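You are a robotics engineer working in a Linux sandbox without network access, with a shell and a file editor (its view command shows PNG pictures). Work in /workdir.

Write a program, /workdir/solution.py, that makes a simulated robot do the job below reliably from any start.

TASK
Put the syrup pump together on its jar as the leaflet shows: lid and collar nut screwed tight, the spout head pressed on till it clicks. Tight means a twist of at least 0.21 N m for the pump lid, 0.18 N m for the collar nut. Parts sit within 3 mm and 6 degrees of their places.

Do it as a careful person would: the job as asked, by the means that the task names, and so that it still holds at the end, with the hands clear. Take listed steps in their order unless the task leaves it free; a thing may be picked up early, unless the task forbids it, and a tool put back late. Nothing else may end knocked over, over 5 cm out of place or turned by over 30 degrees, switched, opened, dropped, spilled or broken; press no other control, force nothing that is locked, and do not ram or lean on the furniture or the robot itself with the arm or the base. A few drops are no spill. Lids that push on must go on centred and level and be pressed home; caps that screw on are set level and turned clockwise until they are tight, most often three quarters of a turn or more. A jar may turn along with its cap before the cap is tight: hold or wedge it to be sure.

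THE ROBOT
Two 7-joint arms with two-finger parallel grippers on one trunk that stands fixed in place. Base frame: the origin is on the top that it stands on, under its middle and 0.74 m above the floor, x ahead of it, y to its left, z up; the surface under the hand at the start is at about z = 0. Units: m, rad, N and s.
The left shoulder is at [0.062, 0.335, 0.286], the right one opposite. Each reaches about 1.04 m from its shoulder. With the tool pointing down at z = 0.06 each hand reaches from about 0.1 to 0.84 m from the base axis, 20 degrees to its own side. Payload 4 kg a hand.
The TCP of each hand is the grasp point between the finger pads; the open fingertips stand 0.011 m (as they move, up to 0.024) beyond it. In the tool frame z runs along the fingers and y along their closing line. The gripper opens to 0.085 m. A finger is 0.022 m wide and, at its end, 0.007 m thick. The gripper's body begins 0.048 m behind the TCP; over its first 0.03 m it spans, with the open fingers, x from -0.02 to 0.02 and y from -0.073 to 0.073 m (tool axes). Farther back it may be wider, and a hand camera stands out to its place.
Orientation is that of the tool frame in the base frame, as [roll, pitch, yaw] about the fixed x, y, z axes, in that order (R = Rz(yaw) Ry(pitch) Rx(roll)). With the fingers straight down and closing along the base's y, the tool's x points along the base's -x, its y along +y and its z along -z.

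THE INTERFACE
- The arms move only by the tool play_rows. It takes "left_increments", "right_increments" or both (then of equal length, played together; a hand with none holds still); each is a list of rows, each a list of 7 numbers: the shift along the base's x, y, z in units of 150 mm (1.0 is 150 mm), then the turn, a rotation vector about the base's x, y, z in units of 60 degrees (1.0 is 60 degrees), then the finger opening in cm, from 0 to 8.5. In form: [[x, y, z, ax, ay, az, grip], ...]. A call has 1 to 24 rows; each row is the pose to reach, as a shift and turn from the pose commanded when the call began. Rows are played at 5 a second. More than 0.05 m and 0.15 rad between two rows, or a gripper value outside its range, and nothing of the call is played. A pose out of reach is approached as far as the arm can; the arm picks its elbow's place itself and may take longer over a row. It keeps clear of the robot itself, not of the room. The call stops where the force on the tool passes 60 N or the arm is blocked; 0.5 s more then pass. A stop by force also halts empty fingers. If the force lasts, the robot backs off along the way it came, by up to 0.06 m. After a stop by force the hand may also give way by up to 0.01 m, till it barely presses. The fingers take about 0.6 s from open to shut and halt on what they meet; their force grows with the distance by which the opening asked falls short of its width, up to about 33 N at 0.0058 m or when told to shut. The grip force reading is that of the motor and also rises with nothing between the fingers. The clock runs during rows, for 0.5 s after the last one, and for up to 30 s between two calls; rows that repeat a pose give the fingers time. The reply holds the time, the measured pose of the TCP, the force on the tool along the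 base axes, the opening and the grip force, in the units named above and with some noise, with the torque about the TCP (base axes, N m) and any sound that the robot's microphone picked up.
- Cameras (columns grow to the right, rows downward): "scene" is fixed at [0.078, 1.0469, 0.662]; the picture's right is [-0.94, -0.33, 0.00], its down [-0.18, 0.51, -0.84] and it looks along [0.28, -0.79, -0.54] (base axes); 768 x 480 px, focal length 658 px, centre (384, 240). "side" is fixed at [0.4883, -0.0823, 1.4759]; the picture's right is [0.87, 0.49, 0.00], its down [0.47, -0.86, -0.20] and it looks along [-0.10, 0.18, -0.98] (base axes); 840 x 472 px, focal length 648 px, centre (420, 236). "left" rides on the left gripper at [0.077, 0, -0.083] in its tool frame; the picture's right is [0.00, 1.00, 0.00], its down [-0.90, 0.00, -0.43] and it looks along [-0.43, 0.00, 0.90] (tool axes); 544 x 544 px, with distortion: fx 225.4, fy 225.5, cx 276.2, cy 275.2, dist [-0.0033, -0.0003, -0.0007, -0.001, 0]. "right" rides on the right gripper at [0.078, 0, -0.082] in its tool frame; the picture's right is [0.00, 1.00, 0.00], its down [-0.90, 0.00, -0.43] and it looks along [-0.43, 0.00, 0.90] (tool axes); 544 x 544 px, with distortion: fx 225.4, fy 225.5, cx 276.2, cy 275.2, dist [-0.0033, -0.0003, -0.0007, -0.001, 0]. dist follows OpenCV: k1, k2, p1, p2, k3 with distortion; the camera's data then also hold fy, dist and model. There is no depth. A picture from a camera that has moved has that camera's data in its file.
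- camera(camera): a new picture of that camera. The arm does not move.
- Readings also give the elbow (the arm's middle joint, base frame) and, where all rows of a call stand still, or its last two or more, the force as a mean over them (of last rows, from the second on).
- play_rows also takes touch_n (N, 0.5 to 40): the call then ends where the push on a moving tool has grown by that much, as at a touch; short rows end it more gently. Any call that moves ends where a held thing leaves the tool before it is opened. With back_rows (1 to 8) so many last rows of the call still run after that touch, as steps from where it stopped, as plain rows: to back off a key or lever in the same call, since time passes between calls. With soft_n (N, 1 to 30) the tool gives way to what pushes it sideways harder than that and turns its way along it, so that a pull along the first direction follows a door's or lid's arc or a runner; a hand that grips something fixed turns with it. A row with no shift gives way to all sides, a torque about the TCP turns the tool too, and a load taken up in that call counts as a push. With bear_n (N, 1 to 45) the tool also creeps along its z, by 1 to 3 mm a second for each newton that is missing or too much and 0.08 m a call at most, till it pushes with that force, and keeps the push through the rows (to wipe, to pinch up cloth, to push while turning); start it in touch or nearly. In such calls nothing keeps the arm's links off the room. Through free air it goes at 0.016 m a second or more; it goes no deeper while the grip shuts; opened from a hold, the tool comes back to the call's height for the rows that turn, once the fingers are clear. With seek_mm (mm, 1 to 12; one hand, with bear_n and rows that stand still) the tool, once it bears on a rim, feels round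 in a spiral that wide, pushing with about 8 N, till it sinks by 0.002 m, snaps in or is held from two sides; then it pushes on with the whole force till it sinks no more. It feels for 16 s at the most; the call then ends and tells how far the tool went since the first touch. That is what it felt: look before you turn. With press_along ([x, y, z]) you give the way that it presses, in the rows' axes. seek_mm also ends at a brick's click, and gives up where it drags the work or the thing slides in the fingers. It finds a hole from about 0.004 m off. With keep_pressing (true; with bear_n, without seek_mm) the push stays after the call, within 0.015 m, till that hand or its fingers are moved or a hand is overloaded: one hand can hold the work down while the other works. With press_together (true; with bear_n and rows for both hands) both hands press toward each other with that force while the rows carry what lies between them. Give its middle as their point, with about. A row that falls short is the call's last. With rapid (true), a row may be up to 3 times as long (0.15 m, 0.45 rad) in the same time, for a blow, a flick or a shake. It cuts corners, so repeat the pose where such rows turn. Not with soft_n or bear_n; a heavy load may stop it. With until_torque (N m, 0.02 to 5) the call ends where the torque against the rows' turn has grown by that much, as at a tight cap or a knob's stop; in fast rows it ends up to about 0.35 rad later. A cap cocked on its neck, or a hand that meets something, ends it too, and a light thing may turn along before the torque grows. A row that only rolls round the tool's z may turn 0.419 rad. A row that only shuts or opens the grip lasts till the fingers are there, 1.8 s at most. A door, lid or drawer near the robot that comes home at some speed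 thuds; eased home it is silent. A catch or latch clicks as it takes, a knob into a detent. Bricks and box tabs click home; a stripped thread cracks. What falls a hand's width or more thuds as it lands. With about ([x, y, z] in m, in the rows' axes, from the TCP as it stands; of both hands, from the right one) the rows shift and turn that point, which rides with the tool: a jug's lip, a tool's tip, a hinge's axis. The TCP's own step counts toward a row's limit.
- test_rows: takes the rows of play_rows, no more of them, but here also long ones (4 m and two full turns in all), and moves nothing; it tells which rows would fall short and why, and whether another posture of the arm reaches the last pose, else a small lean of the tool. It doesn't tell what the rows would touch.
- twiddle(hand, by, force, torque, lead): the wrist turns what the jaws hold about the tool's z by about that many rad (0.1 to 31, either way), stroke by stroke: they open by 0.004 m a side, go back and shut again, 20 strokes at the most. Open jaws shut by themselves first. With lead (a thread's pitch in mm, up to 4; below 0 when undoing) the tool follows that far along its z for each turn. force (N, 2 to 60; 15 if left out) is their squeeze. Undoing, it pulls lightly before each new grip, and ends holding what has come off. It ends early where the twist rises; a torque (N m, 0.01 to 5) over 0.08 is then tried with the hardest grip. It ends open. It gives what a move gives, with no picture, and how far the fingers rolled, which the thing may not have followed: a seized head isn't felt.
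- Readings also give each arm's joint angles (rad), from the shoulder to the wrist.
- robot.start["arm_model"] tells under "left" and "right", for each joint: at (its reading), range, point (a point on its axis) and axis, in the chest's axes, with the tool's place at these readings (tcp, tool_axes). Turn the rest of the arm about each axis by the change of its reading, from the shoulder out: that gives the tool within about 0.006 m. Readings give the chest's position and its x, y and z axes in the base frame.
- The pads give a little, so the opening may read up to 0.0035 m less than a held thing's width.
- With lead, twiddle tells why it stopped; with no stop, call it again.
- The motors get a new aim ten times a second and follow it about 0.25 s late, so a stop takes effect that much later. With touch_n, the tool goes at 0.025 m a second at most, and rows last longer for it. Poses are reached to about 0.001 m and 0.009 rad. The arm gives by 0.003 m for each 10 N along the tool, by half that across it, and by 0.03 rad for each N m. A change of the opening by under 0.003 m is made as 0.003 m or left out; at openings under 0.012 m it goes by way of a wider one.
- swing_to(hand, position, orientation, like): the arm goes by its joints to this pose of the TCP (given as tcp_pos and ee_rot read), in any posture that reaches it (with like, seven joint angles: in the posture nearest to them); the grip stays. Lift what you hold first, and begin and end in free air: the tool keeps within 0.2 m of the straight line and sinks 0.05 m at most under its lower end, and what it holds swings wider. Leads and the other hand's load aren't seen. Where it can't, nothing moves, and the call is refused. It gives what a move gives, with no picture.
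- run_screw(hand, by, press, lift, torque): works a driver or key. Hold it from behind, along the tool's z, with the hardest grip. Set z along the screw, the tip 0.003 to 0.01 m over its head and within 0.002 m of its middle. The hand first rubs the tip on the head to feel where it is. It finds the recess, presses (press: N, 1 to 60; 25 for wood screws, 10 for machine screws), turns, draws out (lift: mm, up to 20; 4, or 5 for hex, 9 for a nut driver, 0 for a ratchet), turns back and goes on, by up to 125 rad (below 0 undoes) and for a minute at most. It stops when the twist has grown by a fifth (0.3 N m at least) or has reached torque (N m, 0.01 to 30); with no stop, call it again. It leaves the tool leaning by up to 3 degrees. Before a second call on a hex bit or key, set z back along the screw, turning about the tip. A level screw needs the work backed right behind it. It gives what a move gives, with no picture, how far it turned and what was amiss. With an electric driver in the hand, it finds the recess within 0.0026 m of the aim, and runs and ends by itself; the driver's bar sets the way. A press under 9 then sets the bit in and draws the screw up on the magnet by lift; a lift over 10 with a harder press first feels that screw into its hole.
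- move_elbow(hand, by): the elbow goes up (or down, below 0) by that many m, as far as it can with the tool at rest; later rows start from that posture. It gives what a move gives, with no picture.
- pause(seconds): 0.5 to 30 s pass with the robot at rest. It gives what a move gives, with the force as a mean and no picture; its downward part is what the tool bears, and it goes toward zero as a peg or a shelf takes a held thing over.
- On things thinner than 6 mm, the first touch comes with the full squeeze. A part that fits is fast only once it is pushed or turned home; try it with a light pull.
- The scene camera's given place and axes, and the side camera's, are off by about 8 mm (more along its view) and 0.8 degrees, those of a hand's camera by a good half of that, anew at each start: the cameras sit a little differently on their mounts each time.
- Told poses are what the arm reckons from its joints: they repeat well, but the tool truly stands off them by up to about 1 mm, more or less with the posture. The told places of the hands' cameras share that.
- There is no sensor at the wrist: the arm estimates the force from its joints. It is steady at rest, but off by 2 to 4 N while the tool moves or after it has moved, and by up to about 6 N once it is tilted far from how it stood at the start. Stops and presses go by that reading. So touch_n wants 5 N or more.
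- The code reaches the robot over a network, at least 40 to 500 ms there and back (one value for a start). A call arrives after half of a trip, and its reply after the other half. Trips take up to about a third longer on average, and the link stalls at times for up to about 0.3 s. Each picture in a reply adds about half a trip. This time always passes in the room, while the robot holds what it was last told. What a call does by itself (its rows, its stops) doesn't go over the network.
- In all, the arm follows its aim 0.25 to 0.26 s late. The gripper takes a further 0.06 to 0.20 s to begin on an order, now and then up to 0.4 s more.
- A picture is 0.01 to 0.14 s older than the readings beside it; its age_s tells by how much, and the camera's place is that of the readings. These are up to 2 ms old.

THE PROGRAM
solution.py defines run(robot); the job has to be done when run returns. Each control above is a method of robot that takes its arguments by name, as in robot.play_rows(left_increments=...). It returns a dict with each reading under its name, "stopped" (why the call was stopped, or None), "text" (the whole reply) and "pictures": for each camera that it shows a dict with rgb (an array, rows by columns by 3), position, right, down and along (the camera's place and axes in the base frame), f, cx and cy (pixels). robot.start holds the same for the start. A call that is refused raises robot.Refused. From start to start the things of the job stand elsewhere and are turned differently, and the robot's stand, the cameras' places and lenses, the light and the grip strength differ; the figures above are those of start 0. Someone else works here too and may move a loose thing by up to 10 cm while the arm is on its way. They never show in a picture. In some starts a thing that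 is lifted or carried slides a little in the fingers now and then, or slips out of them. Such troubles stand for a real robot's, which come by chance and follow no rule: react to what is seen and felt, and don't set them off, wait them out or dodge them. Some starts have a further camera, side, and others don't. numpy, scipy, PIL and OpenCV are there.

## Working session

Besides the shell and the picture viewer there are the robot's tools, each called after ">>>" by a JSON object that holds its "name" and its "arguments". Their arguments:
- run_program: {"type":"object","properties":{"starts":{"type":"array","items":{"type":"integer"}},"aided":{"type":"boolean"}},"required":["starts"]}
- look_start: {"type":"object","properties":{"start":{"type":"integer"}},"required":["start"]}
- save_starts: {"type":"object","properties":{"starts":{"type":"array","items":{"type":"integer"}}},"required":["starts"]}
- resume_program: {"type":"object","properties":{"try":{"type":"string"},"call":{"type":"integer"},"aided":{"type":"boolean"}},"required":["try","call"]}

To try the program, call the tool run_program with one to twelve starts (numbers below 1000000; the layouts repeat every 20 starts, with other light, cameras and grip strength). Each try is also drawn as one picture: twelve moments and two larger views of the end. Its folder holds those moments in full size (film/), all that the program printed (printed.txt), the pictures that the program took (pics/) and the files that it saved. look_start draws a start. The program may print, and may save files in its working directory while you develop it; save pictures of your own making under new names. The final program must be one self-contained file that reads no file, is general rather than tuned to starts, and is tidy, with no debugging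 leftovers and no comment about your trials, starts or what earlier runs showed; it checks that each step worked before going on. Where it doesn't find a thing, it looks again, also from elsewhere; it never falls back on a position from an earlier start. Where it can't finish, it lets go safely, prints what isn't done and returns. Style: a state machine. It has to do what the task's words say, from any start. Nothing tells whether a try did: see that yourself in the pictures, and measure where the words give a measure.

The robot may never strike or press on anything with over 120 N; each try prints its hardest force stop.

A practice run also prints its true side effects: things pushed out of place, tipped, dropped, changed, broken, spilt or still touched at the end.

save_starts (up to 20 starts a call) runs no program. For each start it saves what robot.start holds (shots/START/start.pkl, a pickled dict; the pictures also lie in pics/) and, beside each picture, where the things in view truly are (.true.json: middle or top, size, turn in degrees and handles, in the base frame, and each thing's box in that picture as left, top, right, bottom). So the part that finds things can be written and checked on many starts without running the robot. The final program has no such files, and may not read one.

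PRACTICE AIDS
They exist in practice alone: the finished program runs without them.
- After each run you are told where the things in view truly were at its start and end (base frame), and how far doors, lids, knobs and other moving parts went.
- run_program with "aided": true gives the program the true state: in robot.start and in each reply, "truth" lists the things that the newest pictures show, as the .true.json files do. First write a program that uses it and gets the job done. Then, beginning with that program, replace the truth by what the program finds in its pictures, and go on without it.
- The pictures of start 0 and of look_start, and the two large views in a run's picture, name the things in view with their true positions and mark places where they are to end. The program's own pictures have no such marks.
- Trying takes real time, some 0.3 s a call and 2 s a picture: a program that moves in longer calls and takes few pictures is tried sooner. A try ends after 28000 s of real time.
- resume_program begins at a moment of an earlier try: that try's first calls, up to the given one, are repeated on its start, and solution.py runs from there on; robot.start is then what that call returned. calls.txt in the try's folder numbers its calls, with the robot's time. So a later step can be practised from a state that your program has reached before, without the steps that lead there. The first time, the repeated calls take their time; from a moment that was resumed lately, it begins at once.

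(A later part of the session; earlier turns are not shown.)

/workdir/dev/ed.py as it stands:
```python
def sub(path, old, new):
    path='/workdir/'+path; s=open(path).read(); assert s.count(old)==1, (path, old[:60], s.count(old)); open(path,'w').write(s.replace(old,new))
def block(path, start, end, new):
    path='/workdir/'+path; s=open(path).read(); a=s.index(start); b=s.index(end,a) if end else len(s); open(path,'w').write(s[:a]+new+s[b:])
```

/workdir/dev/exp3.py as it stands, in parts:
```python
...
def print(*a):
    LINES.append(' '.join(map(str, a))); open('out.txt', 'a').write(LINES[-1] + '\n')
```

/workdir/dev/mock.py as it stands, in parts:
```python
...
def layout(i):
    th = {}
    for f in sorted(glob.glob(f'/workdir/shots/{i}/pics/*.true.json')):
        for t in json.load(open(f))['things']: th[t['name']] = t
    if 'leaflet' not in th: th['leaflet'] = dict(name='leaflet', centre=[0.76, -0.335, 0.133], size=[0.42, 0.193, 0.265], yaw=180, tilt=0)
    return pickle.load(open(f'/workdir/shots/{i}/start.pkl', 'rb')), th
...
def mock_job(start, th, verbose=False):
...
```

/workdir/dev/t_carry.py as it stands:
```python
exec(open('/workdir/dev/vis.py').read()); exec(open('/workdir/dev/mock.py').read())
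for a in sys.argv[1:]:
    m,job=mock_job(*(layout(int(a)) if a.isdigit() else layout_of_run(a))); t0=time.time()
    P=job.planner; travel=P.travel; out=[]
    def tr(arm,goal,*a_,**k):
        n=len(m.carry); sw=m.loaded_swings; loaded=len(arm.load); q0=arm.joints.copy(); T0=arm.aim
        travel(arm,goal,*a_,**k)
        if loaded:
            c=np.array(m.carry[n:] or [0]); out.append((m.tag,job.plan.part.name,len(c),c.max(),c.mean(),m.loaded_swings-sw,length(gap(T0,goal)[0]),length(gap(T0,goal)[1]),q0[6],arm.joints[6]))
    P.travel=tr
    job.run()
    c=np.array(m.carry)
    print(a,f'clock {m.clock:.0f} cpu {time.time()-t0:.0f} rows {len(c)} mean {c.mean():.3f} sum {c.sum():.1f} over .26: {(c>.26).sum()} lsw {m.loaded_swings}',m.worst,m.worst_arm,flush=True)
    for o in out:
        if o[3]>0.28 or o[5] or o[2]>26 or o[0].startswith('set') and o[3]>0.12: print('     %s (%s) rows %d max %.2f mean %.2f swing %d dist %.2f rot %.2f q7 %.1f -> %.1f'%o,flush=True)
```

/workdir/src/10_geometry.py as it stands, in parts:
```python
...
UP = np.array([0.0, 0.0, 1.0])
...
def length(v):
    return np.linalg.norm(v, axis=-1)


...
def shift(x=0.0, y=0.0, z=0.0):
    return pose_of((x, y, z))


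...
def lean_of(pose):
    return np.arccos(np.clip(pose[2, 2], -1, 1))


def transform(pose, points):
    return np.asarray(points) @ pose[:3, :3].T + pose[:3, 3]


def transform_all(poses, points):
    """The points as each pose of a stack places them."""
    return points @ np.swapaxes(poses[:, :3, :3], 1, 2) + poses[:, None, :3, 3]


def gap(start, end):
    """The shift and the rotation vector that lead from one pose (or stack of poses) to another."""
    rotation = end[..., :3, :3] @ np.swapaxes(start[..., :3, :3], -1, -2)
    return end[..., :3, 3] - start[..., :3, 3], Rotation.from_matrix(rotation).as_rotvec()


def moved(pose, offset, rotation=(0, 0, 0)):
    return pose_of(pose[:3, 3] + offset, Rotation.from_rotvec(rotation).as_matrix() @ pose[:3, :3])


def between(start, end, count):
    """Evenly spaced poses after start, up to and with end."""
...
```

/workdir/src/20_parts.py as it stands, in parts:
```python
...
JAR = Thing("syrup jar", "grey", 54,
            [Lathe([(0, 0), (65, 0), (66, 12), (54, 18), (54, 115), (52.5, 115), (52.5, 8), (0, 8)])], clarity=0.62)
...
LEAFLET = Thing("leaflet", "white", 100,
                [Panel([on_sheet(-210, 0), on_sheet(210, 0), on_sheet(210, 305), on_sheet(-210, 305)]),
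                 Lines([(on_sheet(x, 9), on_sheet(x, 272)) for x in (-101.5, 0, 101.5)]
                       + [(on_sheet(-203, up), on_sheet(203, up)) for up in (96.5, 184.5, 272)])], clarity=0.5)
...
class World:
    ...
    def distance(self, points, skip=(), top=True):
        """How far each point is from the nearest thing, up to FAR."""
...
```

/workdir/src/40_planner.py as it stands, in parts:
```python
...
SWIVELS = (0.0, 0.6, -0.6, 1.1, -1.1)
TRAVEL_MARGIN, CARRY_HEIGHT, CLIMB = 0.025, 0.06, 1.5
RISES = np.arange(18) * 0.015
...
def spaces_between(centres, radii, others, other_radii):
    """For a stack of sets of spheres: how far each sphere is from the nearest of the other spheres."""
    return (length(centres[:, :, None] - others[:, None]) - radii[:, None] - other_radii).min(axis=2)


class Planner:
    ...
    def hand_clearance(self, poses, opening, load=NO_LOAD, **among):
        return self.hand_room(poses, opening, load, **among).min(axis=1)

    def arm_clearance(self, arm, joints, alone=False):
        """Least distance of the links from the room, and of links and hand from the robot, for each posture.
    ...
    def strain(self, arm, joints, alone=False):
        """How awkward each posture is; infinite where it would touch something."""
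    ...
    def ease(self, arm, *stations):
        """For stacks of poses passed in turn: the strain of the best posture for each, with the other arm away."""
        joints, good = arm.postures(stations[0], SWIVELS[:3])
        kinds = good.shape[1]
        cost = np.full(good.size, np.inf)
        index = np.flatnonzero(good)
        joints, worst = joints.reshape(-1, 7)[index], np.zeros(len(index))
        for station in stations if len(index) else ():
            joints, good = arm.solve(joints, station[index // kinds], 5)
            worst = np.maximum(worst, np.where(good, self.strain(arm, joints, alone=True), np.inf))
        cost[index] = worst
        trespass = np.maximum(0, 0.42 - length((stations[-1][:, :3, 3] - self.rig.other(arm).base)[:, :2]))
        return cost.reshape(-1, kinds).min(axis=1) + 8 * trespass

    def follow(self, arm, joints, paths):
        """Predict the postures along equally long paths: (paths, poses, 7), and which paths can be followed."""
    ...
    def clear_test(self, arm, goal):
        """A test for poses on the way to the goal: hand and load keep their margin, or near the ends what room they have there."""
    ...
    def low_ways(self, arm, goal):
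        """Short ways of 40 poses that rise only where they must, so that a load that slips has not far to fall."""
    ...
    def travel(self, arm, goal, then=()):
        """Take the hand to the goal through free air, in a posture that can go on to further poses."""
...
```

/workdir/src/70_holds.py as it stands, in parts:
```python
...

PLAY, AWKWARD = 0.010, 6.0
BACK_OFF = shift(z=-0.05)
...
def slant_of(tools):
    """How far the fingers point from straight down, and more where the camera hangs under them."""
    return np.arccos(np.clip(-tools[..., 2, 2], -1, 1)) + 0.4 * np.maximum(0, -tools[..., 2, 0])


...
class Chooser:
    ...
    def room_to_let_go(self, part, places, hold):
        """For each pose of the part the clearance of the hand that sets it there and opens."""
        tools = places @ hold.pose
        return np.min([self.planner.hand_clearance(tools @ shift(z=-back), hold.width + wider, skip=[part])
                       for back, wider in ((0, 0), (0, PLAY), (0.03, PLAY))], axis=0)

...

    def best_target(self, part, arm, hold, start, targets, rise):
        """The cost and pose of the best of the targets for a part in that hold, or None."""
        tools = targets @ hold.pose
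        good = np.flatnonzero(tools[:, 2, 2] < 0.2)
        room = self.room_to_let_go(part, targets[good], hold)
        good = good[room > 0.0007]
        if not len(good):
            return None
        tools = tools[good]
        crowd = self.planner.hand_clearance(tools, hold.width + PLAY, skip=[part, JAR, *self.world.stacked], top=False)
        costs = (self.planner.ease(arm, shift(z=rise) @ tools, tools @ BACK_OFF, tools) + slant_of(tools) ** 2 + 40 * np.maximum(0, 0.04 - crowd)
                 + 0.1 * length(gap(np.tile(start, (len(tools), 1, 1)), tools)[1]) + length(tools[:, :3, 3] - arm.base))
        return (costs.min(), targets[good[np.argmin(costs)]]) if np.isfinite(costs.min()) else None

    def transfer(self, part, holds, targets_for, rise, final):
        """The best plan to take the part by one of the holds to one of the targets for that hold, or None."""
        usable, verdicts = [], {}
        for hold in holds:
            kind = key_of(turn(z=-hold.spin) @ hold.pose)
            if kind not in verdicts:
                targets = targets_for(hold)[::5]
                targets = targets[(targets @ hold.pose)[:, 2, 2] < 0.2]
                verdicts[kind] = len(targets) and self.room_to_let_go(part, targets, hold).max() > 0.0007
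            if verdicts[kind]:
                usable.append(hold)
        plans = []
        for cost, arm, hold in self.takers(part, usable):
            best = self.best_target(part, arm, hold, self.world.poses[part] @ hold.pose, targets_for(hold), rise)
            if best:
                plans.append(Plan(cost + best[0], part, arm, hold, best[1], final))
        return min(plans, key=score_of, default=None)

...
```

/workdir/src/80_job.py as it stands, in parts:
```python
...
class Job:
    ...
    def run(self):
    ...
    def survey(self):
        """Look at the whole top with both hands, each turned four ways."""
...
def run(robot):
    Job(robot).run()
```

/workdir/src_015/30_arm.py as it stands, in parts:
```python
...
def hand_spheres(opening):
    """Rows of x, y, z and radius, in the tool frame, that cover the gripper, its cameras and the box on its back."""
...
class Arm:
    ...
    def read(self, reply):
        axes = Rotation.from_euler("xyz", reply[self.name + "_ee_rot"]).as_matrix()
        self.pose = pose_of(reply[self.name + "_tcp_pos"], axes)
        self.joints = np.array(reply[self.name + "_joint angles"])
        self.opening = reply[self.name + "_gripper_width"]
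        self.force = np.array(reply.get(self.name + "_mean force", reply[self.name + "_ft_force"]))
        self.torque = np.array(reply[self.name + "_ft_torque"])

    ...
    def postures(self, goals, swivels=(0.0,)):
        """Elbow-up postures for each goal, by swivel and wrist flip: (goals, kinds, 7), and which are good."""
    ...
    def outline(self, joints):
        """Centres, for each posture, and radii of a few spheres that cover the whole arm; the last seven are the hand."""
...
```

```bash
cd /workdir; export OMP_NUM_THREADS=1; rm -rf src_016; cp -r src src_016; python3 - <<'EOF'
exec(open('dev/ed.py').read())
block('src/70_holds.py','    def best_target(','    def transfer(','''    def best_target(self, part, arm, hold, start, targets, rise):
        """The cost and pose of the best of the targets for a part in that hold, or None."""
        tools = targets @ hold.pose
        good = np.flatnonzero(tools[:, 2, 2] < 0.2)
        room = self.room_to_let_go(part, targets[good], hold)
        good = good[room > 0.0007]
        if not len(good):
            return None
        tools = tools[good]
        crowd = self.planner.hand_clearance(tools, hold.width + PLAY, skip=[part, JAR, *self.world.stacked], top=False)
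        joints = arm.postures(np.array([start, *tools]))[0][:, 0]
        journey = 0.3 * np.abs(joints[1:] - joints[0]).max(axis=1) + length(tools[:, :3, 3] - start[:3, 3])
        costs = (self.planner.ease(arm, shift(z=rise) @ tools, tools @ BACK_OFF, tools) + slant_of(tools) ** 2
                 + 40 * np.maximum(0, 0.04 - crowd) + journey + length(tools[:, :3, 3] - arm.base))
        return (costs.min(), targets[good[np.argmin(costs)]]) if np.isfinite(costs.min()) else None

''')
sub('src/70_holds.py','PLAY, AWKWARD = 0.010, 6.0','PLAY, AWKWARD = 0.010, 6.5')
EOF
(python3 dev/t_carry.py 0 1 2 3 4 5 6 7 8 9 > /tmp/c0.txt 2>&1 &) ; python3 dev/t_carry.py 10 11 12 13 14 15 16 17 18 19 > /tmp/c1.txt 2>&1; sleep 10; cat /tmp/c0.txt /tmp/c1.txt | grep -v "pump is put"
```

```text
0 clock 534 cpu 29 rows 145 mean 0.126 sum 18.3 over .26: 0 lsw 0 (0.0007, 'grip pump barrel') (0.0579, 'grip valve ball')
     align portion ring (portion ring) rows 43 max 0.24 mean 0.11 swing 0 dist 0.30 rot 0.44 q7 -2.7 -> 1.6
1 clock 563 cpu 42 rows 222 mean 0.148 sum 32.9 over .26: 10 lsw 0 (0.0005, 'insert pump spring') (-0.0328, 'survey pump lid')
     align valve ball (valve ball) rows 50 max 0.18 mean 0.17 swing 0 dist 0.30 rot 0.07 q7 2.1 -> -2.4
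     align pump plunger (pump plunger) rows 41 max 0.28 mean 0.19 swing 0 dist 0.35 rot 1.06 q7 -0.9 -> 1.5
2 clock 521 cpu 30 rows 126 mean 0.138 sum 17.4 over .26: 0 lsw 0 (0.0005, 'insert valve ball') (-0.0193, 'survey pump lid')
3 clock 576 cpu 42 rows 162 mean 0.109 sum 17.6 over .26: 0 lsw 0 (0.0005, 'insert valve ball') (0.0131, 'approach spout head')
4 clock 562 cpu 40 rows 214 mean 0.131 sum 28.1 over .26: 0 lsw 0 (0.0005, 'insert pump spring') (0.0286, 'approach portion ring')
     align collar nut (collar nut) rows 47 max 0.26 mean 0.20 swing 0 dist 0.42 rot 0.26 q7 -2.8 -> 2.0
     align portion ring (portion ring) rows 45 max 0.24 mean 0.12 swing 0 dist 0.27 rot 0.59 q7 -2.3 -> 2.1
5 clock 540 cpu 31 rows 199 mean 0.160 sum 31.9 over .26: 0 lsw 0 (0.0005, 'insert valve ball') (0.0578, 'insert pump barrel')
     align pump lid (pump lid) rows 53 max 0.18 mean 0.14 swing 0 dist 0.28 rot 0.59 q7 -2.7 -> 2.6
     align spout head (spout head) rows 43 max 0.24 mean 0.22 swing 0 dist 0.49 rot 2.97 q7 2.3 -> -2.5
6 clock 565 cpu 32 rows 157 mean 0.122 sum 19.2 over .26: 0 lsw 0 (0.0005, 'insert valve ball') (0.0615, 'approach guide bush')
     align collar nut (collar nut) rows 48 max 0.24 mean 0.11 swing 0 dist 0.30 rot 0.68 q7 2.5 -> -2.2
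7 clock 546 cpu 34 rows 189 mean 0.116 sum 21.9 over .26: 0 lsw 0 (0.0005, 'insert valve ball') (0.0622, 'insert pump barrel')
     align pump lid (pump lid) rows 53 max 0.20 mean 0.13 swing 0 dist 0.23 rot 0.59 q7 -2.6 -> 2.7
8 clock 561 cpu 34 rows 174 mean 0.190 sum 33.1 over .26: 36 lsw 0 (0.0005, 'insert pump spring') (0.041, 'approach pump barrel')
     align pump barrel (pump barrel) rows 36 max 0.21 mean 0.18 swing 0 dist 0.48 rot 2.12 q7 -0.4 -> 2.1
     align collar nut (collar nut) rows 12 max 0.29 mean 0.21 swing 0 dist 0.33 rot 0.35 q7 2.1 -> 1.9
     align portion ring (portion ring) rows 53 max 0.30 mean 0.26 swing 0 dist 0.40 rot 0.07 q7 -2.6 -> 2.1
9 clock 524 cpu 36 rows 158 mean 0.146 sum 23.1 over .26: 0 lsw 0 (0.0005, 'insert pump spring') (0.0523, 'release pump barrel')
     align pump barrel (pump barrel) rows 37 max 0.25 mean 0.19 swing 0 dist 0.27 rot 2.90 q7 -2.7 -> 1.3
     align spout head (spout head) rows 34 max 0.24 mean 0.12 swing 0 dist 0.28 rot 1.94 q7 -2.8 -> 0.9
10 clock 570 cpu 32 rows 184 mean 0.145 sum 26.7 over .26: 8 lsw 0 (0.0005, 'insert pump spring') (0.0423, 'approach valve ball')
     set_down pump barrel (pump barrel) rows 23 max 0.42 mean 0.21 swing 0 dist 0.37 rot 1.06 q7 1.5 -> 1.5
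     align pump barrel (pump barrel) rows 41 max 0.22 mean 0.18 swing 0 dist 0.38 rot 1.67 q7 2.3 -> 0.6
11 clock 541 cpu 34 rows 129 mean 0.149 sum 19.3 over .26: 0 lsw 0 (0.0007, 'insert pump barrel') (0.02, 'approach spout head')
     align pump barrel (pump barrel) rows 29 max 0.24 mean 0.19 swing 0 dist 0.37 rot 3.02 q7 -0.7 -> 2.1
12 clock 538 cpu 35 rows 124 mean 0.182 sum 22.6 over .26: 20 lsw 1 (0.0005, 'insert pump spring') (0.0076, 'survey pump lid')
     align pump lid (pump lid) rows 30 max 0.47 mean 0.31 swing 0 dist 0.29 rot 0.72 q7 -0.4 -> -1.9
     align pump barrel (pump barrel) rows 6 max 0.21 mean 0.14 swing 1 dist 0.30 rot 1.64 q7 -1.5 -> -2.3
13 clock 539 cpu 31 rows 117 mean 0.128 sum 15.0 over .26: 0 lsw 0 (0.0005, 'insert pump spring') (-0.0073, 'survey pump lid')
14 clock 549 cpu 34 rows 172 mean 0.151 sum 26.0 over .26: 0 lsw 0 (0.0005, 'insert pump spring') (0.0632, 'grip portion ring')
     align pump lid (pump lid) rows 54 max 0.18 mean 0.14 swing 0 dist 0.33 rot 0.77 q7 -2.5 -> 2.6
     align pump barrel (pump barrel) rows 35 max 0.21 mean 0.17 swing 0 dist 0.38 rot 2.55 q7 -1.8 -> 2.6
15 clock 562 cpu 41 rows 217 mean 0.130 sum 28.2 over .26: 7 lsw 0 (0.0003, 'set_down spout head') (0.0612, 'grip collar nut')
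     align collar nut (collar nut) rows 47 max 0.24 mean 0.15 swing 0 dist 0.27 rot 0.30 q7 2.2 -> -2.5
     set_down spout head (spout head) rows 31 max 0.30 mean 0.22 swing 0 dist 0.50 rot 2.65 q7 -2.8 -> -2.3
16 clock 525 cpu 33 rows 128 mean 0.174 sum 22.3 over .26: 11 lsw 0 (0.0005, 'insert pump spring') (0.017, 'align spout head')
     align pump barrel (pump barrel) rows 19 max 0.31 mean 0.20 swing 0 dist 0.25 rot 1.52 q7 1.4 -> 2.4
     align spout head (spout head) rows 28 max 0.30 mean 0.24 swing 0 dist 0.47 rot 2.83 q7 0.5 -> -1.8
17 clock 559 cpu 37 rows 208 mean 0.152 sum 31.5 over .26: 12 lsw 0 (0.0005, 'insert pump spring') (0.0603, 'check collar nut')
     set_down spout head (spout head) rows 68 max 0.30 mean 0.23 swing 0 dist 0.31 rot 1.83 q7 -2.7 -> 2.5
18 clock 576 cpu 40 rows 260 mean 0.218 sum 56.7 over .26: 60 lsw 0 (0.0005, 'insert valve ball') (0.0532, 'set_down spout head')
     align valve ball (valve ball) rows 46 max 0.18 mean 0.08 swing 0 dist 0.27 rot 0.10 q7 2.7 -> -1.5
     set_down spout head (spout head) rows 40 max 0.18 mean 0.11 swing 0 dist 0.49 rot 1.05 q7 -2.4 -> -1.0
     align spout head (spout head) rows 66 max 0.91 mean 0.54 swing 0 dist 0.43 rot 3.04 q7 -2.5 -> 0.3
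19 clock 555 cpu 35 rows 114 mean 0.163 sum 18.5 over .26: 10 lsw 0 (0.001, 'grip portion ring') (0.0123, 'check pump barrel')
     align spout head (spout head) rows 22 max 0.30 mean 0.24 swing 0 dist 0.37 rot 2.13 q7 2.3 -> 1.0
```

```bash
cd /workdir; export OMP_NUM_THREADS=1; cat > /tmp/dbg.py <<'EOF'
exec(open('/workdir/dev/vis.py').read()); exec(open('/workdir/dev/mock.py').read())
m,job=mock_job(*layout(int(sys.argv[1])))
P=job.planner; travel=P.travel
def tr(arm,goal,*a_,**k):
    loaded=len(arm.load); q0=arm.joints.copy(); T0=arm.aim
    travel(arm,goal,*a_,**k)
    if loaded:
        print(m.tag, arm.name, 'actual', q0, '->', arm.joints); j=arm.postures(np.array([T0,goal]))[0][:,0]; print('     assumed', j[0], j[1], T0[:3,3], goal[:3,3])
P.travel=tr
job.run()
EOF
python3 /tmp/dbg.py 1 & python3 /tmp/dbg.py 5 > /tmp/5.txt; wait; cat /tmp/5.txt
```

```text
align pump lid left actual [ 0.16  0.91 -0.44  1.43  0.36  0.65  0.26] -> [-0.39  0.44 -0.83  1.93  0.18  0.73  0.75]
     assumed [ 0.4   0.85 -0.    1.44 -0.22  0.63  0.69] [ 0.23  0.31  0.    1.96 -0.33  0.76  1.24] [0.62 0.05 0.06] [0.45 0.17 0.18]
align pump barrel right actual [ 0.07  0.76 -0.76  2.14  0.61  0.94 -0.12] -> [ 0.15  0.76 -0.44  1.48  2.29 -1.13 -1.12]
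     assumed [0.6  0.6  0.   2.16 0.08 0.77 0.48] [ 0.41  0.71  0.    1.49 -1.1   1.33  2.16] [ 0.27 -0.21  0.06] [0.42 0.12 0.27]
align valve ball left actual [ 0.45  0.83 -1.09  2.3   1.18  0.79  2.05] -> [ 0.59  0.34  0.11  1.8  -0.04  1.   -2.37]
     assumed [ 1.18  0.5  -0.    2.33  0.    0.31 -3.01] [ 0.51  0.34  0.    1.8  -0.    1.   -2.41] [0.17 0.05 0.05] [0.41 0.13 0.2 ]
align pump spring left actual [ 1.01  0.59  0.41  2.07  2.51 -0.8  -0.45] -> [ 0.81  0.43  0.7   1.72  2.63 -1.28 -0.8 ]
     assumed [ 0.71  0.57  0.    2.06 -0.36  0.69  2.41] [ 0.32  0.38  0.    1.7  -0.26  1.18  2.08] [0.27 0.06 0.07] [0.42 0.13 0.22]
align pump plunger right actual [-0.02  0.61 -0.96  2.1  -2.71 -0.96 -0.86] -> [ 0.59  0.73 -0.41  1.    0.01  1.44  1.52]
     assumed [ 0.66  0.4   0.    2.12 -0.1   0.88  2.91] [ 0.77  0.7   0.    1.01 -0.26  1.46  1.69] [ 0.26 -0.14  0.12] [0.42 0.13 0.27]
align guide bush right actual [ 0.61  0.75 -0.73  2.32  0.5   0.85  2.48] -> [ 0.37  0.65 -0.51  1.18 -0.23  1.41  1.68]
     assumed [ 1.13  0.59  0.    2.34 -0.01  0.73  3.14] [ 0.63  0.6   0.    1.2  -0.51  1.49  1.88] [ 0.12 -0.2   0.06] [0.38 0.09 0.3 ]
align collar nut right actual [ 0.31  0.9   0.08  1.36 -0.24  0.65  0.5 ] -> [ 0.68  0.55 -0.23  1.26 -0.07  1.15  0.8 ]
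     assumed [ 0.27  0.9  -0.    1.35 -0.14  0.65  0.43] [ 0.81  0.54  0.    1.27 -0.21  1.16  0.9 ] [ 0.68 -0.13  0.05] [0.41 0.13 0.27]
align portion ring left actual [ 0.85  0.63 -0.13  1.99  0.15  0.53 -1.05] -> [ 0.36  0.28 -0.2   1.66  0.06  1.21 -0.38]
     assumed [ 0.94  0.62 -0.    1.99  0.    0.53 -0.91] [ 0.51  0.27  0.    1.67 -0.    1.2  -0.32] [0.3  0.   0.05] [0.41 0.13 0.27]
set_down spout head right actual [ 0.28  1.2   0.01  0.78 -0.48  0.81  0.98] -> [ 0.17  0.86 -0.28  1.62 -0.54  0.43  1.44]
     assumed [ 0.27  1.2  -0.    0.78 -0.46  0.8   0.97] [ 0.35  0.84 -0.    1.63 -0.91  0.55  1.72] [ 0.8  -0.02  0.05] [ 0.58 -0.01  0.06]
align spout head left actual [ 0.44  1.   -0.27  1.14  0.27  1.04 -0.47] -> [ 0.75  0.27  0.31  1.68 -0.09  1.21 -2.32]
     assumed [ 0.56  0.98 -0.    1.15  0.    1.02 -0.3 ] [ 0.51  0.27  0.    1.67 -0.    1.2  -2.41] [0.58 0.   0.05] [0.41 0.13 0.27]
the pump is put together
align pump lid left actual [ 0.27  0.59  0.62  2.25 -0.48  0.72 -2.65] -> [ 0.25  0.31 -0.61  2.04  0.06  1.08  2.62]
     assumed [-0.18  0.54  0.    2.23 -0.02  0.63  3.11] [ 0.74  0.25  0.    2.05 -0.11  1.09  2.83] [0.31 0.37 0.06] [0.23 0.13 0.18]
align pump barrel left actual [ 0.82  1.1   0.15  0.87 -0.09  1.16 -0.98] -> [-0.95  1.63 -1.61  2.11  0.07  1.04  1.5 ]
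     assumed [ 0.77  1.1  -0.    0.86  0.05  1.15 -1.05] [-0.17  0.74  0.    2.14 -0.79  1.76  2.96] [ 0.55 -0.13  0.05] [0.24 0.14 0.29]
align valve ball left actual [-0.44  1.23 -1.44  2.21  1.09  1.31  1.76] -> [-0.12  0.86 -1.68  2.03  0.61  1.31  1.44]
     assumed [ 0.38  0.56  0.    2.24 -0.05  0.6   3.08] [ 0.84  0.19  0.    2.06 -0.2   1.1   2.51] [0.29 0.23 0.05] [0.19 0.1  0.2 ]
align pump spring left actual [-0.26  0.86 -1.08  2.02  1.    0.92  0.71] -> [-0.22  0.4  -1.61  2.1   0.46  1.1   0.58]
     assumed [ 0.43  0.54 -0.    2.05  0.    0.55  1.66] [ 1.05  0.02  0.    2.13 -0.    0.99  1.16] [0.41 0.17 0.07] [0.2  0.1  0.23]
align pump plunger left actual [ 0.17  0.95 -1.06  1.5   0.86  1.21  0.77] -> [-0.4   0.3  -1.72  2.01  0.32  1.2   0.49]
     assumed [ 0.71  0.67 -0.    1.53 -0.    0.94  1.43] [ 1.05 -0.04  0.    2.03  0.    1.15  0.89] [ 0.45 -0.01  0.12] [0.2  0.1  0.27]
align guide bush left actual [ 0.55  0.77 -0.74  1.9   0.74  0.77 -0.43] -> [-0.61  0.15 -1.77  1.98  0.16  1.2   0.46]
     assumed [ 1.03  0.62 -0.    1.92  0.    0.6   0.24] [ 1.05 -0.05  0.    2.    0.    1.19  0.63] [ 0.28 -0.03  0.06] [0.2  0.1  0.28]
align collar nut left actual [-0.46  1.34 -1.44  2.21  0.93  1.39  1.75] -> [-0.47  0.87 -1.82  1.9   0.32  1.49  1.5 ]
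     assumed [ 0.34  0.65  0.    2.23 -0.09  0.78  3.09] [ 0.5   0.13  0.    1.93 -0.31  1.52  2.58] [0.22 0.25 0.05] [0.2  0.15 0.29]
align portion ring left actual [ 0.73  0.85 -0.61  1.67  0.63  0.82 -0.19] -> [-0.26 -0.05 -1.22  2.   -0.05  1.16  0.99]
     assumed [ 1.1   0.74 -0.    1.69  0.    0.71  0.33] [ 1.05 -0.04  0.    2.03  0.    1.15  0.89] [ 0.28 -0.11  0.05] [0.2  0.1  0.27]
align spout head left actual [-1.9   0.72 -0.89  2.4   0.85  0.73  2.33] -> [ 0.36  0.18 -1.06  1.93  0.35  1.33 -2.49]
     assumed [-1.27  0.51  0.    2.42  0.09  0.47 -3.07] [ 1.29  0.07  0.    1.95  0.21  1.29 -2.31] [0.11 0.52 0.05] [0.19 0.09 0.27]
the pump is put together
```

```bash
cd /workdir; export OMP_NUM_THREADS=1; python3 - <<'EOF'
exec(open('dev/ed.py').read())
sub('src/40_planner.py','''        kinds = good.shape[1]
''','''        kinds, wound = good.shape[1], np.maximum(0, np.abs(joints[:, 0, 6]) - 2.2)
''')
sub('src/40_planner.py','min(axis=1) + 8 * trespass','min(axis=1) + 8 * trespass + wound')
s=open('dev/t_carry.py').read()
s=s.replace("        travel(arm,goal,*a_,**k)\n","""        why=''
        if loaded:
            then=(a_[0] if a_ else k.get('then',()))
            onward = [pose for start, end in zip([goal, *then], then) for pose in between(start, end, 3)]
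            po,go=arm.postures(np.array([goal,*then][-1:]),SWIVELS); bear=1+P.strain(arm,po[go]).min(initial=np.inf)
            for paths,_ in P.low_ways(arm,goal):
                track,good=P.follow(arm,arm.joints[None],np.array([[*paths[0],*onward]]))
                why+=f' [{"ok" if good[0] else "no"} s{P.strain(arm,track[:,-1])[0]:.1f} c{P.arm_clearance(arm,track[0]).min():.3f}]'
            why=f'bear {bear:.1f} q {q0.round(1)}'+why
        travel(arm,goal,*a_,**k)
""").replace("arm.joints[6]))","arm.joints[6],why))").replace("-> %.1f'%o,","-> %.1f'%o[:-1],o[-1]*int(o[3]>0.27 or o[5]),")
open('dev/t_carry.py','w').write(s)
EOF
(python3 dev/t_carry.py 0 1 2 3 4 5 6 7 8 9 > /tmp/c0.txt 2>&1 &) ; python3 dev/t_carry.py 10 11 12 13 14 15 16 17 18 19 > /tmp/c1.txt 2>&1; sleep 10; cat /tmp/c0.txt /tmp/c1.txt | grep -v "pump is put"
```

```text
0 clock 512 cpu 36 rows 115 mean 0.130 sum 14.9 over .26: 0 lsw 0 (0.0005, 'insert valve ball') (0.0625, 'insert pump barrel')
1 clock 527 cpu 46 rows 150 mean 0.118 sum 17.7 over .26: 0 lsw 0 (0.0005, 'insert valve ball') (-0.0328, 'survey pump lid')
2 clock 516 cpu 37 rows 149 mean 0.173 sum 25.8 over .26: 23 lsw 0 (0.0005, 'insert valve ball') (-0.0193, 'survey pump lid')
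     align guide bush (guide bush) rows 40 max 0.43 mean 0.29 swing 0 dist 0.47 rot 2.09 q7 -0.2 -> 2.2 bear 1.0 q [ 1.4  0.7 -0.2  1.8  0.1  0.9 -0.2]
3 clock 562 cpu 53 rows 158 mean 0.103 sum 16.3 over .26: 0 lsw 0 (0.0005, 'insert valve ball') (0.0128, 'approach spout head')
4 clock 518 cpu 44 rows 136 mean 0.110 sum 15.0 over .26: 0 lsw 0 (0.0005, 'insert pump spring') (0.063, 'set_down pump barrel')
5 clock 515 cpu 36 rows 122 mean 0.122 sum 14.9 over .26: 0 lsw 0 (0.0006, 'insert valve ball') (0.0232, 'approach pump barrel')
     align spout head (spout head) rows 27 max 0.24 mean 0.10 swing 0 dist 0.49 rot 2.97 q7 0.8 -> 0.8 
6 clock 519 cpu 38 rows 115 mean 0.124 sum 14.2 over .26: 0 lsw 0 (0.0005, 'insert valve ball') (0.0615, 'approach valve ball')
7 clock 527 cpu 42 rows 132 mean 0.129 sum 17.0 over .26: 0 lsw 1 (0.0005, 'insert valve ball') (0.0431, 'approach valve ball')
     align pump barrel (pump barrel) rows 7 max 0.24 mean 0.16 swing 1 dist 0.30 rot 1.53 q7 -2.7 -> -2.8 bear 1.6 q [ 0.6  0.6 -0.3  2.2  0.2  0.2 -2.7] [no s0.8 c0.067] [no s0.8 c0.067] [no s0.8 c0.067] [no s0.8 c0.067] [no s0.8 c0.067] [no s6.4 c-0.072] [no sinf c-0.059] [no s7.8 c-0.013] [no s7.8 c0.024] [no sinf c-0.076]
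8 clock 500 cpu 36 rows 124 mean 0.150 sum 18.6 over .26: 0 lsw 0 (0.0005, 'insert pump spring') (0.054, 'approach pump barrel')
     align pump barrel (pump barrel) rows 35 max 0.21 mean 0.18 swing 0 dist 0.48 rot 2.12 q7 -0.6 -> 2.0 
9 clock 501 cpu 35 rows 113 mean 0.136 sum 15.4 over .26: 0 lsw 0 (0.0005, 'insert pump spring') (0.015, 'align pump barrel')
10 clock 537 cpu 39 rows 149 mean 0.110 sum 16.4 over .26: 0 lsw 0 (0.0005, 'insert pump spring') (0.0376, 'set_down pump barrel')
     set_down pump barrel (pump barrel) rows 16 max 0.16 mean 0.10 swing 0 dist 0.40 rot 0.51 q7 -1.3 -> -0.2 
11 clock 516 cpu 39 rows 127 mean 0.149 sum 18.9 over .26: 0 lsw 0 (0.0006, 'insert valve ball') (0.0219, 'approach spout head')
     align pump barrel (pump barrel) rows 29 max 0.24 mean 0.19 swing 0 dist 0.37 rot 3.02 q7 -0.6 -> 2.2 
12 clock 530 cpu 41 rows 129 mean 0.174 sum 22.5 over .26: 20 lsw 0 (0.0005, 'insert valve ball') (0.0076, 'survey pump lid')
     align pump lid (pump lid) rows 30 max 0.47 mean 0.31 swing 0 dist 0.29 rot 0.72 q7 -0.4 -> -1.9 bear 1.0 q [-0.   1.2 -0.8  1.1  0.9  1.  -0.4] [ok sinf c-0.118] [ok sinf c-0.124] [ok sinf c-0.119] [ok sinf c-0.120] [ok sinf c-0.150] [no s5.3 c0.030] [no s5.2 c0.030] [no s5.2 c0.030] [no s5.2 c0.030] [no s5.3 c0.026]
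13 clock 527 cpu 39 rows 114 mean 0.128 sum 14.6 over .26: 0 lsw 0 (0.0005, 'insert valve ball') (-0.0073, 'survey pump lid')
14 clock 488 cpu 40 rows 109 mean 0.129 sum 14.0 over .26: 0 lsw 0 (0.0006, 'insert valve ball') (0.0616, 'grip portion ring')
15 clock 531 cpu 49 rows 181 mean 0.125 sum 22.6 over .26: 9 lsw 0 (0.0003, 'set_down spout head') (0.0612, 'grip collar nut')
     set_down spout head (spout head) rows 32 max 0.30 mean 0.21 swing 0 dist 0.50 rot 2.65 q7 -2.3 -> -2.1 bear 1.0 q [ 0.6  1.   0.9  2.3 -0.6  1.1 -2.3]
16 clock 497 cpu 40 rows 119 mean 0.162 sum 19.3 over .26: 9 lsw 0 (0.0005, 'insert pump spring') (0.0169, 'align spout head')
     align spout head (spout head) rows 27 max 0.30 mean 0.24 swing 0 dist 0.47 rot 2.83 q7 0.4 -> -1.9 bear 1.0 q [ 1.2  1.1 -0.4  0.9  0.2  0.9  0.4]
17 clock 529 cpu 43 rows 153 mean 0.107 sum 16.3 over .26: 0 lsw 0 (0.0005, 'insert valve ball') (0.0616, 'approach valve ball')
18 clock 526 cpu 41 rows 147 mean 0.113 sum 16.6 over .26: 0 lsw 0 (0.0005, 'insert valve ball') (0.0567, 'grip spout head')
19 clock 499 cpu 37 rows 110 mean 0.156 sum 17.2 over .26: 10 lsw 0 (-0.0017, 'approach pump barrel') (0.0222, 'approach spout head')
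     align spout head (spout head) rows 22 max 0.30 mean 0.24 swing 0 dist 0.37 rot 2.13 q7 2.3 -> 1.0 bear 1.0 q [1.7 0.8 0.  1.7 0.3 0.5 2.3]
```

```bash
cd /workdir; export OMP_NUM_THREADS=1; cat > /tmp/dbg.py <<'EOF'
exec(open('/workdir/dev/vis.py').read()); exec(open('/workdir/dev/mock.py').read())
for a in sys.argv[1:]:
  m,job=mock_job(*layout(int(a)))
  w=m.watch
  def watch(n):
    s=m; a=s.arms[n]; o=[x for x in s.arms if x!=n][0]; sp=hand_spheres(s.w[n]); skip=[s.held[1]] if s.held else []
    P=transform(s.T[n],sp[:,:3]); d=s.world.distance(P,skip)-sp[:,3]
    if d.min()<-0.0003:
        i=d.argmin(); print(s.tag,n,'hand',d.min().round(4),sp[i]*1000,P[i],[t.name for t in s.world.poses if (s.world.distance(P[i:i+1],[t])-sp[i,3])[0]>d.min()+1e-6], s.T[n][:3,3], s.w[n])
    c,r=a.outline(s.q[n][None]); d1=s.world.distance(c[0,2:-7])-r[2:-7]; d2=spaces_between(c[:,2:],r[2:],*s.arms[o].outline(s.q[o][None]))
    if min(d1.min(),d2.min())<0.005:
        i=d1.argmin(); print(s.tag,n,'arm',d1.min().round(3),d2.min().round(3),i,c[0,2+i],[t.name for t in s.world.poses if (s.world.distance(c[0,2+i:3+i],[t])-r[2+i])[0]>d1.min()+1e-6], s.world.walls)
    w(n)
  m.watch=watch
  if a=='19': job.run()
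  else: job.survey()
  print('--',a)
EOF
python3 /tmp/dbg.py 19 & python3 /tmp/dbg.py 1 2 13 12 > /tmp/5.txt; wait; cut -c1-200 /tmp/5.txt | awk 'NR%3==0 || /^--/'
```

```text
approach pump barrel left hand -0.0005 [ -7.5  -22.6   19.16   3.5 ] [0.31 0.04 0.15] ['pump lid'] [0.29 0.04 0.17] 0.0382
approach pump barrel left hand -0.0011 [ -7.5  -22.6   19.16   3.5 ] [0.31 0.05 0.15] ['pump lid'] [0.29 0.04 0.17] 0.0382
approach pump barrel left hand -0.0016 [ -7.5  -22.6   19.16   3.5 ] [0.31 0.05 0.15] ['pump lid'] [0.29 0.04 0.17] 0.0382
approach pump barrel left hand -0.0017 [ -7.5  -22.6   19.16   3.5 ] [0.31 0.05 0.15] ['pump lid'] [0.29 0.04 0.17] 0.0382
approach pump barrel left hand -0.0016 [ -7.5  -22.6   19.16   3.5 ] [0.31 0.05 0.15] ['pump lid'] [0.29 0.03 0.17] 0.0382
approach pump barrel left hand -0.0012 [ -7.5  -22.6   19.16   3.5 ] [0.31 0.05 0.15] ['pump lid'] [0.29 0.03 0.17] 0.0382
approach pump barrel left hand -0.0006 [ -7.5  -22.6   19.16   3.5 ] [0.31 0.05 0.15] ['pump lid'] [0.3  0.03 0.17] 0.0382
the pump is put together
-- 19
survey pump lid right arm -0.003 0.195 3 [ 0.19 -0.37  0.68] [] [(array([-0., -1., -0.]), np.float64(0.44117649708551243))]
-- 1
survey pump lid right arm -0.019 0.22 3 [ 0.27 -0.39  0.64] [] [(array([-0., -1., -0.]), np.float64(0.44))]
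survey pump lid right arm 0.003 0.205 3 [ 0.13 -0.37  0.7 ] [] [(array([-0., -1., -0.]), np.float64(0.44))]
-- 2
survey pump lid right arm 0.004 0.245 3 [ 0.14 -0.37  0.7 ] [] [(array([-0., -1., -0.]), np.float64(0.44))]
-- 13
-- 12
```

```bash
cd /workdir; export OMP_NUM_THREADS=1; cat > /tmp/dbg.py <<'EOF'
exec(open('/workdir/dev/vis.py').read()); exec(open('/workdir/dev/mock.py').read())
for a in sys.argv[1:]:
  m,job=mock_job(*layout(int(a))); P=job.planner; lw=P.low_ways
  def low(arm,goal):
    r=lw(arm,goal)
    if not r and length(gap(arm.aim,goal)[0][:2])>0.05:
        self=P; print(a,m.tag,arm.name,'from',arm.aim[:3,3],'to',goal[:3,3],'jar',job.world.poses[JAR][:3,3],'leaflet',job.world.poses[LEAFLET][:3,3], 'tilt',lean_of(arm.aim),lean_of(goal))
        clear, spheres = self.clear_test(arm, goal), np.vstack([hand_spheres(arm.opening), arm.load])
        offset, rotation = gap(arm.aim, goal)
        share, ways = np.linspace(0, 1, 30), []
        for bow in (0, 0.3, -0.3, 0.6, -0.6):
            for extra in (0, -2 * np.pi * np.sign(rotation[2])):
                poses = np.array([moved(moved(arm.aim, done * offset + bow * np.sin(np.pi * done) * np.cross(UP, offset), done * rotation), 0, done * extra * UP) for done in share])
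                poses[:, 2, 3] += CARRY_HEIGHT - (transform_all(poses, spheres[:, :3])[..., 2] - spheres[:, 3]).min(axis=1)
                blocked = ~clear(np.array([shift(z=rise) for rise in RISES])[:, None] @ poses)
                heights = poses[:, 2, 3] + np.max(blocked * (RISES[:, None] + RISES[1]), axis=0)
                heights[[0, -1]] = np.maximum(heights[[0, -1]], (arm.aim[2, 3], goal[2, 3]))
                poses[:, 2, 3] = np.max(heights - CLIMB * length(poses[:, None, :2, 3] - poses[:, :2, 3]), axis=1)
                path = np.concatenate([between(arm.aim, poses[0], 6), poses[1:], between(poses[-1], goal, 5)])
                c=clear(path); i=np.flatnonzero(~c)
                if len(i):
                    sp=transform(path[i[0]],spheres[:,:3]); d=job.world.distance(sp)-spheres[:,3]; k=d.argmin()
                    print('    ',bow,round(extra),''.join('.#'[int(not x)] for x in c),f'max z {path[:,2,3].max():.2f} d {d[k]:.3f}',spheres[k]*1000,sp[k],[t.name for t in job.world.poses if (job.world.distance(sp[k:k+1],[t])-spheres[k,3])[0]>d[k]+1e-6])
    return r
  P.low_ways=low
  job.run()
EOF
python3 /tmp/dbg.py 2 15 > /tmp/4.txt & python3 /tmp/dbg.py 16 19 > /tmp/5.txt; wait; cut -c1-200 /tmp/4.txt /tmp/5.txt
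```

```text
2 align guide bush right from [0.08 0.05 0.06] to [0.49 0.01 0.28] jar [0.48 0.01 0.  ] leaflet [ 0.76 -0.33  0.  ] tilt 2.8797930616888405 2.8797932657906435
     0 0 #####................................... max z 0.28 d 0.001 [ -7.5  -11.4   11.33   3.5 ] [0.07 0.04 0.07] []
     0 6 #####................................... max z 0.28 d 0.001 [ -7.5  -11.4   11.33   3.5 ] [0.07 0.04 0.07] []
     0.3 0 #####................................... max z 0.28 d 0.001 [ -7.5  -11.4   11.33   3.5 ] [0.07 0.04 0.07] []
     0.3 6 #####................................... max z 0.28 d 0.001 [ -7.5  -11.4   11.33   3.5 ] [0.07 0.04 0.07] []
     -0.3 0 #####................................... max z 0.28 d 0.001 [ -7.5  -11.4   11.33   3.5 ] [0.07 0.04 0.07] []
     -0.3 6 #####................................... max z 0.28 d 0.001 [ -7.5  -11.4   11.33   3.5 ] [0.07 0.04 0.07] []
     0.6 0 #####................................... max z 0.28 d 0.001 [ -7.5  -11.4   11.33   3.5 ] [0.07 0.04 0.07] []
     0.6 6 #####................................... max z 0.28 d 0.001 [ -7.5  -11.4   11.33   3.5 ] [0.07 0.04 0.07] []
     -0.6 0 #####................................... max z 0.28 d 0.001 [ -7.5  -11.4   11.33   3.5 ] [0.07 0.04 0.07] []
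     -0.6 6 #####................................... max z 0.28 d 0.001 [ -7.5  -11.4   11.33   3.5 ] [0.07 0.04 0.07] []
the pump is put together
15 set_down spout head left from [0.16 0.33 0.04] to [ 0.53 -0.    0.05] jar [0.27 0.14 0.  ] leaflet [0.55 0.35 0.  ] tilt 2.3561941228765453 2.356194490192345
     0 0 .####................................... max z 0.34 d 0.018 [13.97  1.58 24.37  3.  ] [0.13 0.33 0.14] []
     0 6 .####................................... max z 0.34 d 0.018 [13.97  1.58 24.37  3.  ] [0.13 0.33 0.14] []
     0.3 0 .####................................... max z 0.34 d 0.018 [13.97  1.58 24.37  3.  ] [0.13 0.33 0.14] []
     0.3 6 .####................................... max z 0.34 d 0.018 [13.97  1.58 24.37  3.  ] [0.13 0.33 0.14] []
     -0.3 0 .####................................... max z 0.34 d 0.018 [13.97  1.58 24.37  3.  ] [0.13 0.33 0.14] []
     -0.3 6 .####................................... max z 0.34 d 0.018 [13.97  1.58 24.37  3.  ] [0.13 0.33 0.14] []
     0.6 0 .####................................... max z 0.34 d 0.018 [13.97  1.58 24.37  3.  ] [0.13 0.33 0.14] []
     0.6 6 .####................................... max z 0.34 d 0.018 [13.97  1.58 24.37  3.  ] [0.13 0.33 0.14] []
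     -0.6 0 .####................................... max z 0.34 d 0.018 [13.97  1.58 24.37  3.  ] [0.13 0.33 0.14] []
     -0.6 6 .####................................... max z 0.34 d 0.018 [13.97  1.58 24.37  3.  ] [0.13 0.33 0.14] []
the pump is put together
16 align pump barrel right from [ 0.46 -0.05  0.05] to [0.38 0.   0.28] jar [0.37 0.02 0.  ] leaflet [0.64 0.3  0.  ] tilt 2.77924921875285 1.8325957145940461
     0 0 ...##................................... max z 0.28 d 0.020 [ 27.52 -16.8   18.29   3.  ] [ 0.43 -0.03  0.11] ['pump lid']
     0 -6 ..#..................................... max z 0.28 d 0.019 [ 27.52 -16.8   18.29   3.  ] [ 0.43 -0.03  0.11] ['pump lid']
     0.3 0 ...##................................... max z 0.28 d 0.020 [ 27.52 -16.8   18.29   3.  ] [ 0.43 -0.03  0.1 ] ['pump lid']
     0.3 -6 ..##.................................... max z 0.28 d 0.020 [ 27.52 -16.8   18.29   3.  ] [ 0.43 -0.03  0.11] ['pump lid']
     -0.3 0 ...##................................... max z 0.28 d 0.020 [ 27.52 -16.8   18.29   3.  ] [ 0.43 -0.03  0.1 ] ['pump lid']
     -0.3 -6 ..##.................................... max z 0.28 d 0.020 [ 27.52 -16.8   18.29   3.  ] [ 0.43 -0.03  0.11] ['pump lid']
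     0.6 0 ...##................................... max z 0.28 d 0.020 [ 27.52 -16.8   18.29   3.  ] [ 0.43 -0.03  0.1 ] ['pump lid']
     0.6 -6 ...##................................... max z 0.28 d 0.020 [ 27.52 -16.8   18.29   3.  ] [ 0.43 -0.03  0.11] ['pump lid']
     -0.6 0 ...##................................... max z 0.28 d 0.020 [ 27.52 -16.8   18.29   3.  ] [ 0.43 -0.03  0.1 ] ['pump lid']
     -0.6 -6 ...#.................................... max z 0.28 d 0.019 [ 27.52 -16.8   18.29   3.  ] [ 0.43 -0.03  0.12] ['pump lid']
16 align spout head right from [0.19 0.39 0.05] to [0.37 0.02 0.27] jar [0.37 0.02 0.  ] leaflet [0.64 0.3  0.  ] tilt 2.879793112768059 2.8797932657906435
     0 0 ..###................................... max z 0.27 d 0.014 [  0. -54. -85.  21.] [0.14 0.35 0.23] []
     0 6 ..###................................... max z 0.27 d 0.014 [  0. -54. -85.  21.] [0.14 0.35 0.23] []
     0.3 0 ..###................................... max z 0.27 d 0.014 [  0. -54. -85.  21.] [0.14 0.35 0.23] []
     0.3 6 ..###................................... max z 0.27 d 0.014 [  0. -54. -85.  21.] [0.14 0.35 0.23] []
     -0.3 0 ..###................................... max z 0.31 d 0.014 [  0. -54. -85.  21.] [0.14 0.35 0.24] []
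     -0.3 6 ..###................................... max z 0.36 d 0.014 [  0. -54. -85.  21.] [0.14 0.35 0.23] []
     0.6 0 ..###................................... max z 0.27 d 0.014 [  0. -54. -85.  21.] [0.14 0.35 0.23] []
     0.6 6 ..###................................... max z 0.27 d 0.014 [  0. -54. -85.  21.] [0.14 0.35 0.23] []
     -0.6 0 ..###................................... max z 0.36 d 0.014 [  0. -54. -85.  21.] [0.14 0.35 0.24] []
     -0.6 6 ..###................................... max z 0.36 d 0.014 [  0. -54. -85.  21.] [0.14 0.35 0.23] []
the pump is put together
19 align spout head right from [0.05 0.23 0.05] to [0.29 0.06 0.27] jar [0.29 0.06 0.  ] leaflet [0.58 0.24 0.  ] tilt 2.8797930208446365 2.8797932657906427
     0 0 .####................................... max z 0.35 d 0.010 [-43.   9. -96.  21.] [0.05 0.25 0.25] []
     0 6 .####................................... max z 0.35 d 0.010 [-43.   9. -96.  21.] [0.05 0.25 0.25] []
     0.3 0 .####................................... max z 0.35 d 0.010 [-43.   9. -96.  21.] [0.05 0.25 0.25] []
     0.3 6 .####................................... max z 0.35 d 0.010 [-43.   9. -96.  21.] [0.05 0.25 0.25] []
     -0.3 0 .####................................... max z 0.35 d 0.010 [-43.   9. -96.  21.] [0.05 0.25 0.25] []
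     -0.3 6 .####................................... max z 0.35 d 0.010 [-43.   9. -96.  21.] [0.05 0.25 0.25] []
     0.6 0 .####................................... max z 0.36 d 0.010 [-43.   9. -96.  21.] [0.05 0.25 0.25] []
     0.6 6 .####................................... max z 0.36 d 0.010 [-43.   9. -96.  21.] [0.05 0.25 0.25] []
     -0.6 0 .####.....#############................. max z 0.36 d 0.010 [-43.   9. -96.  21.] [0.05 0.25 0.25] []
     -0.6 6 .####................................... max z 0.35 d 0.010 [-43.   9. -96.  21.] [0.05 0.25 0.25] []
the pump is put together
```

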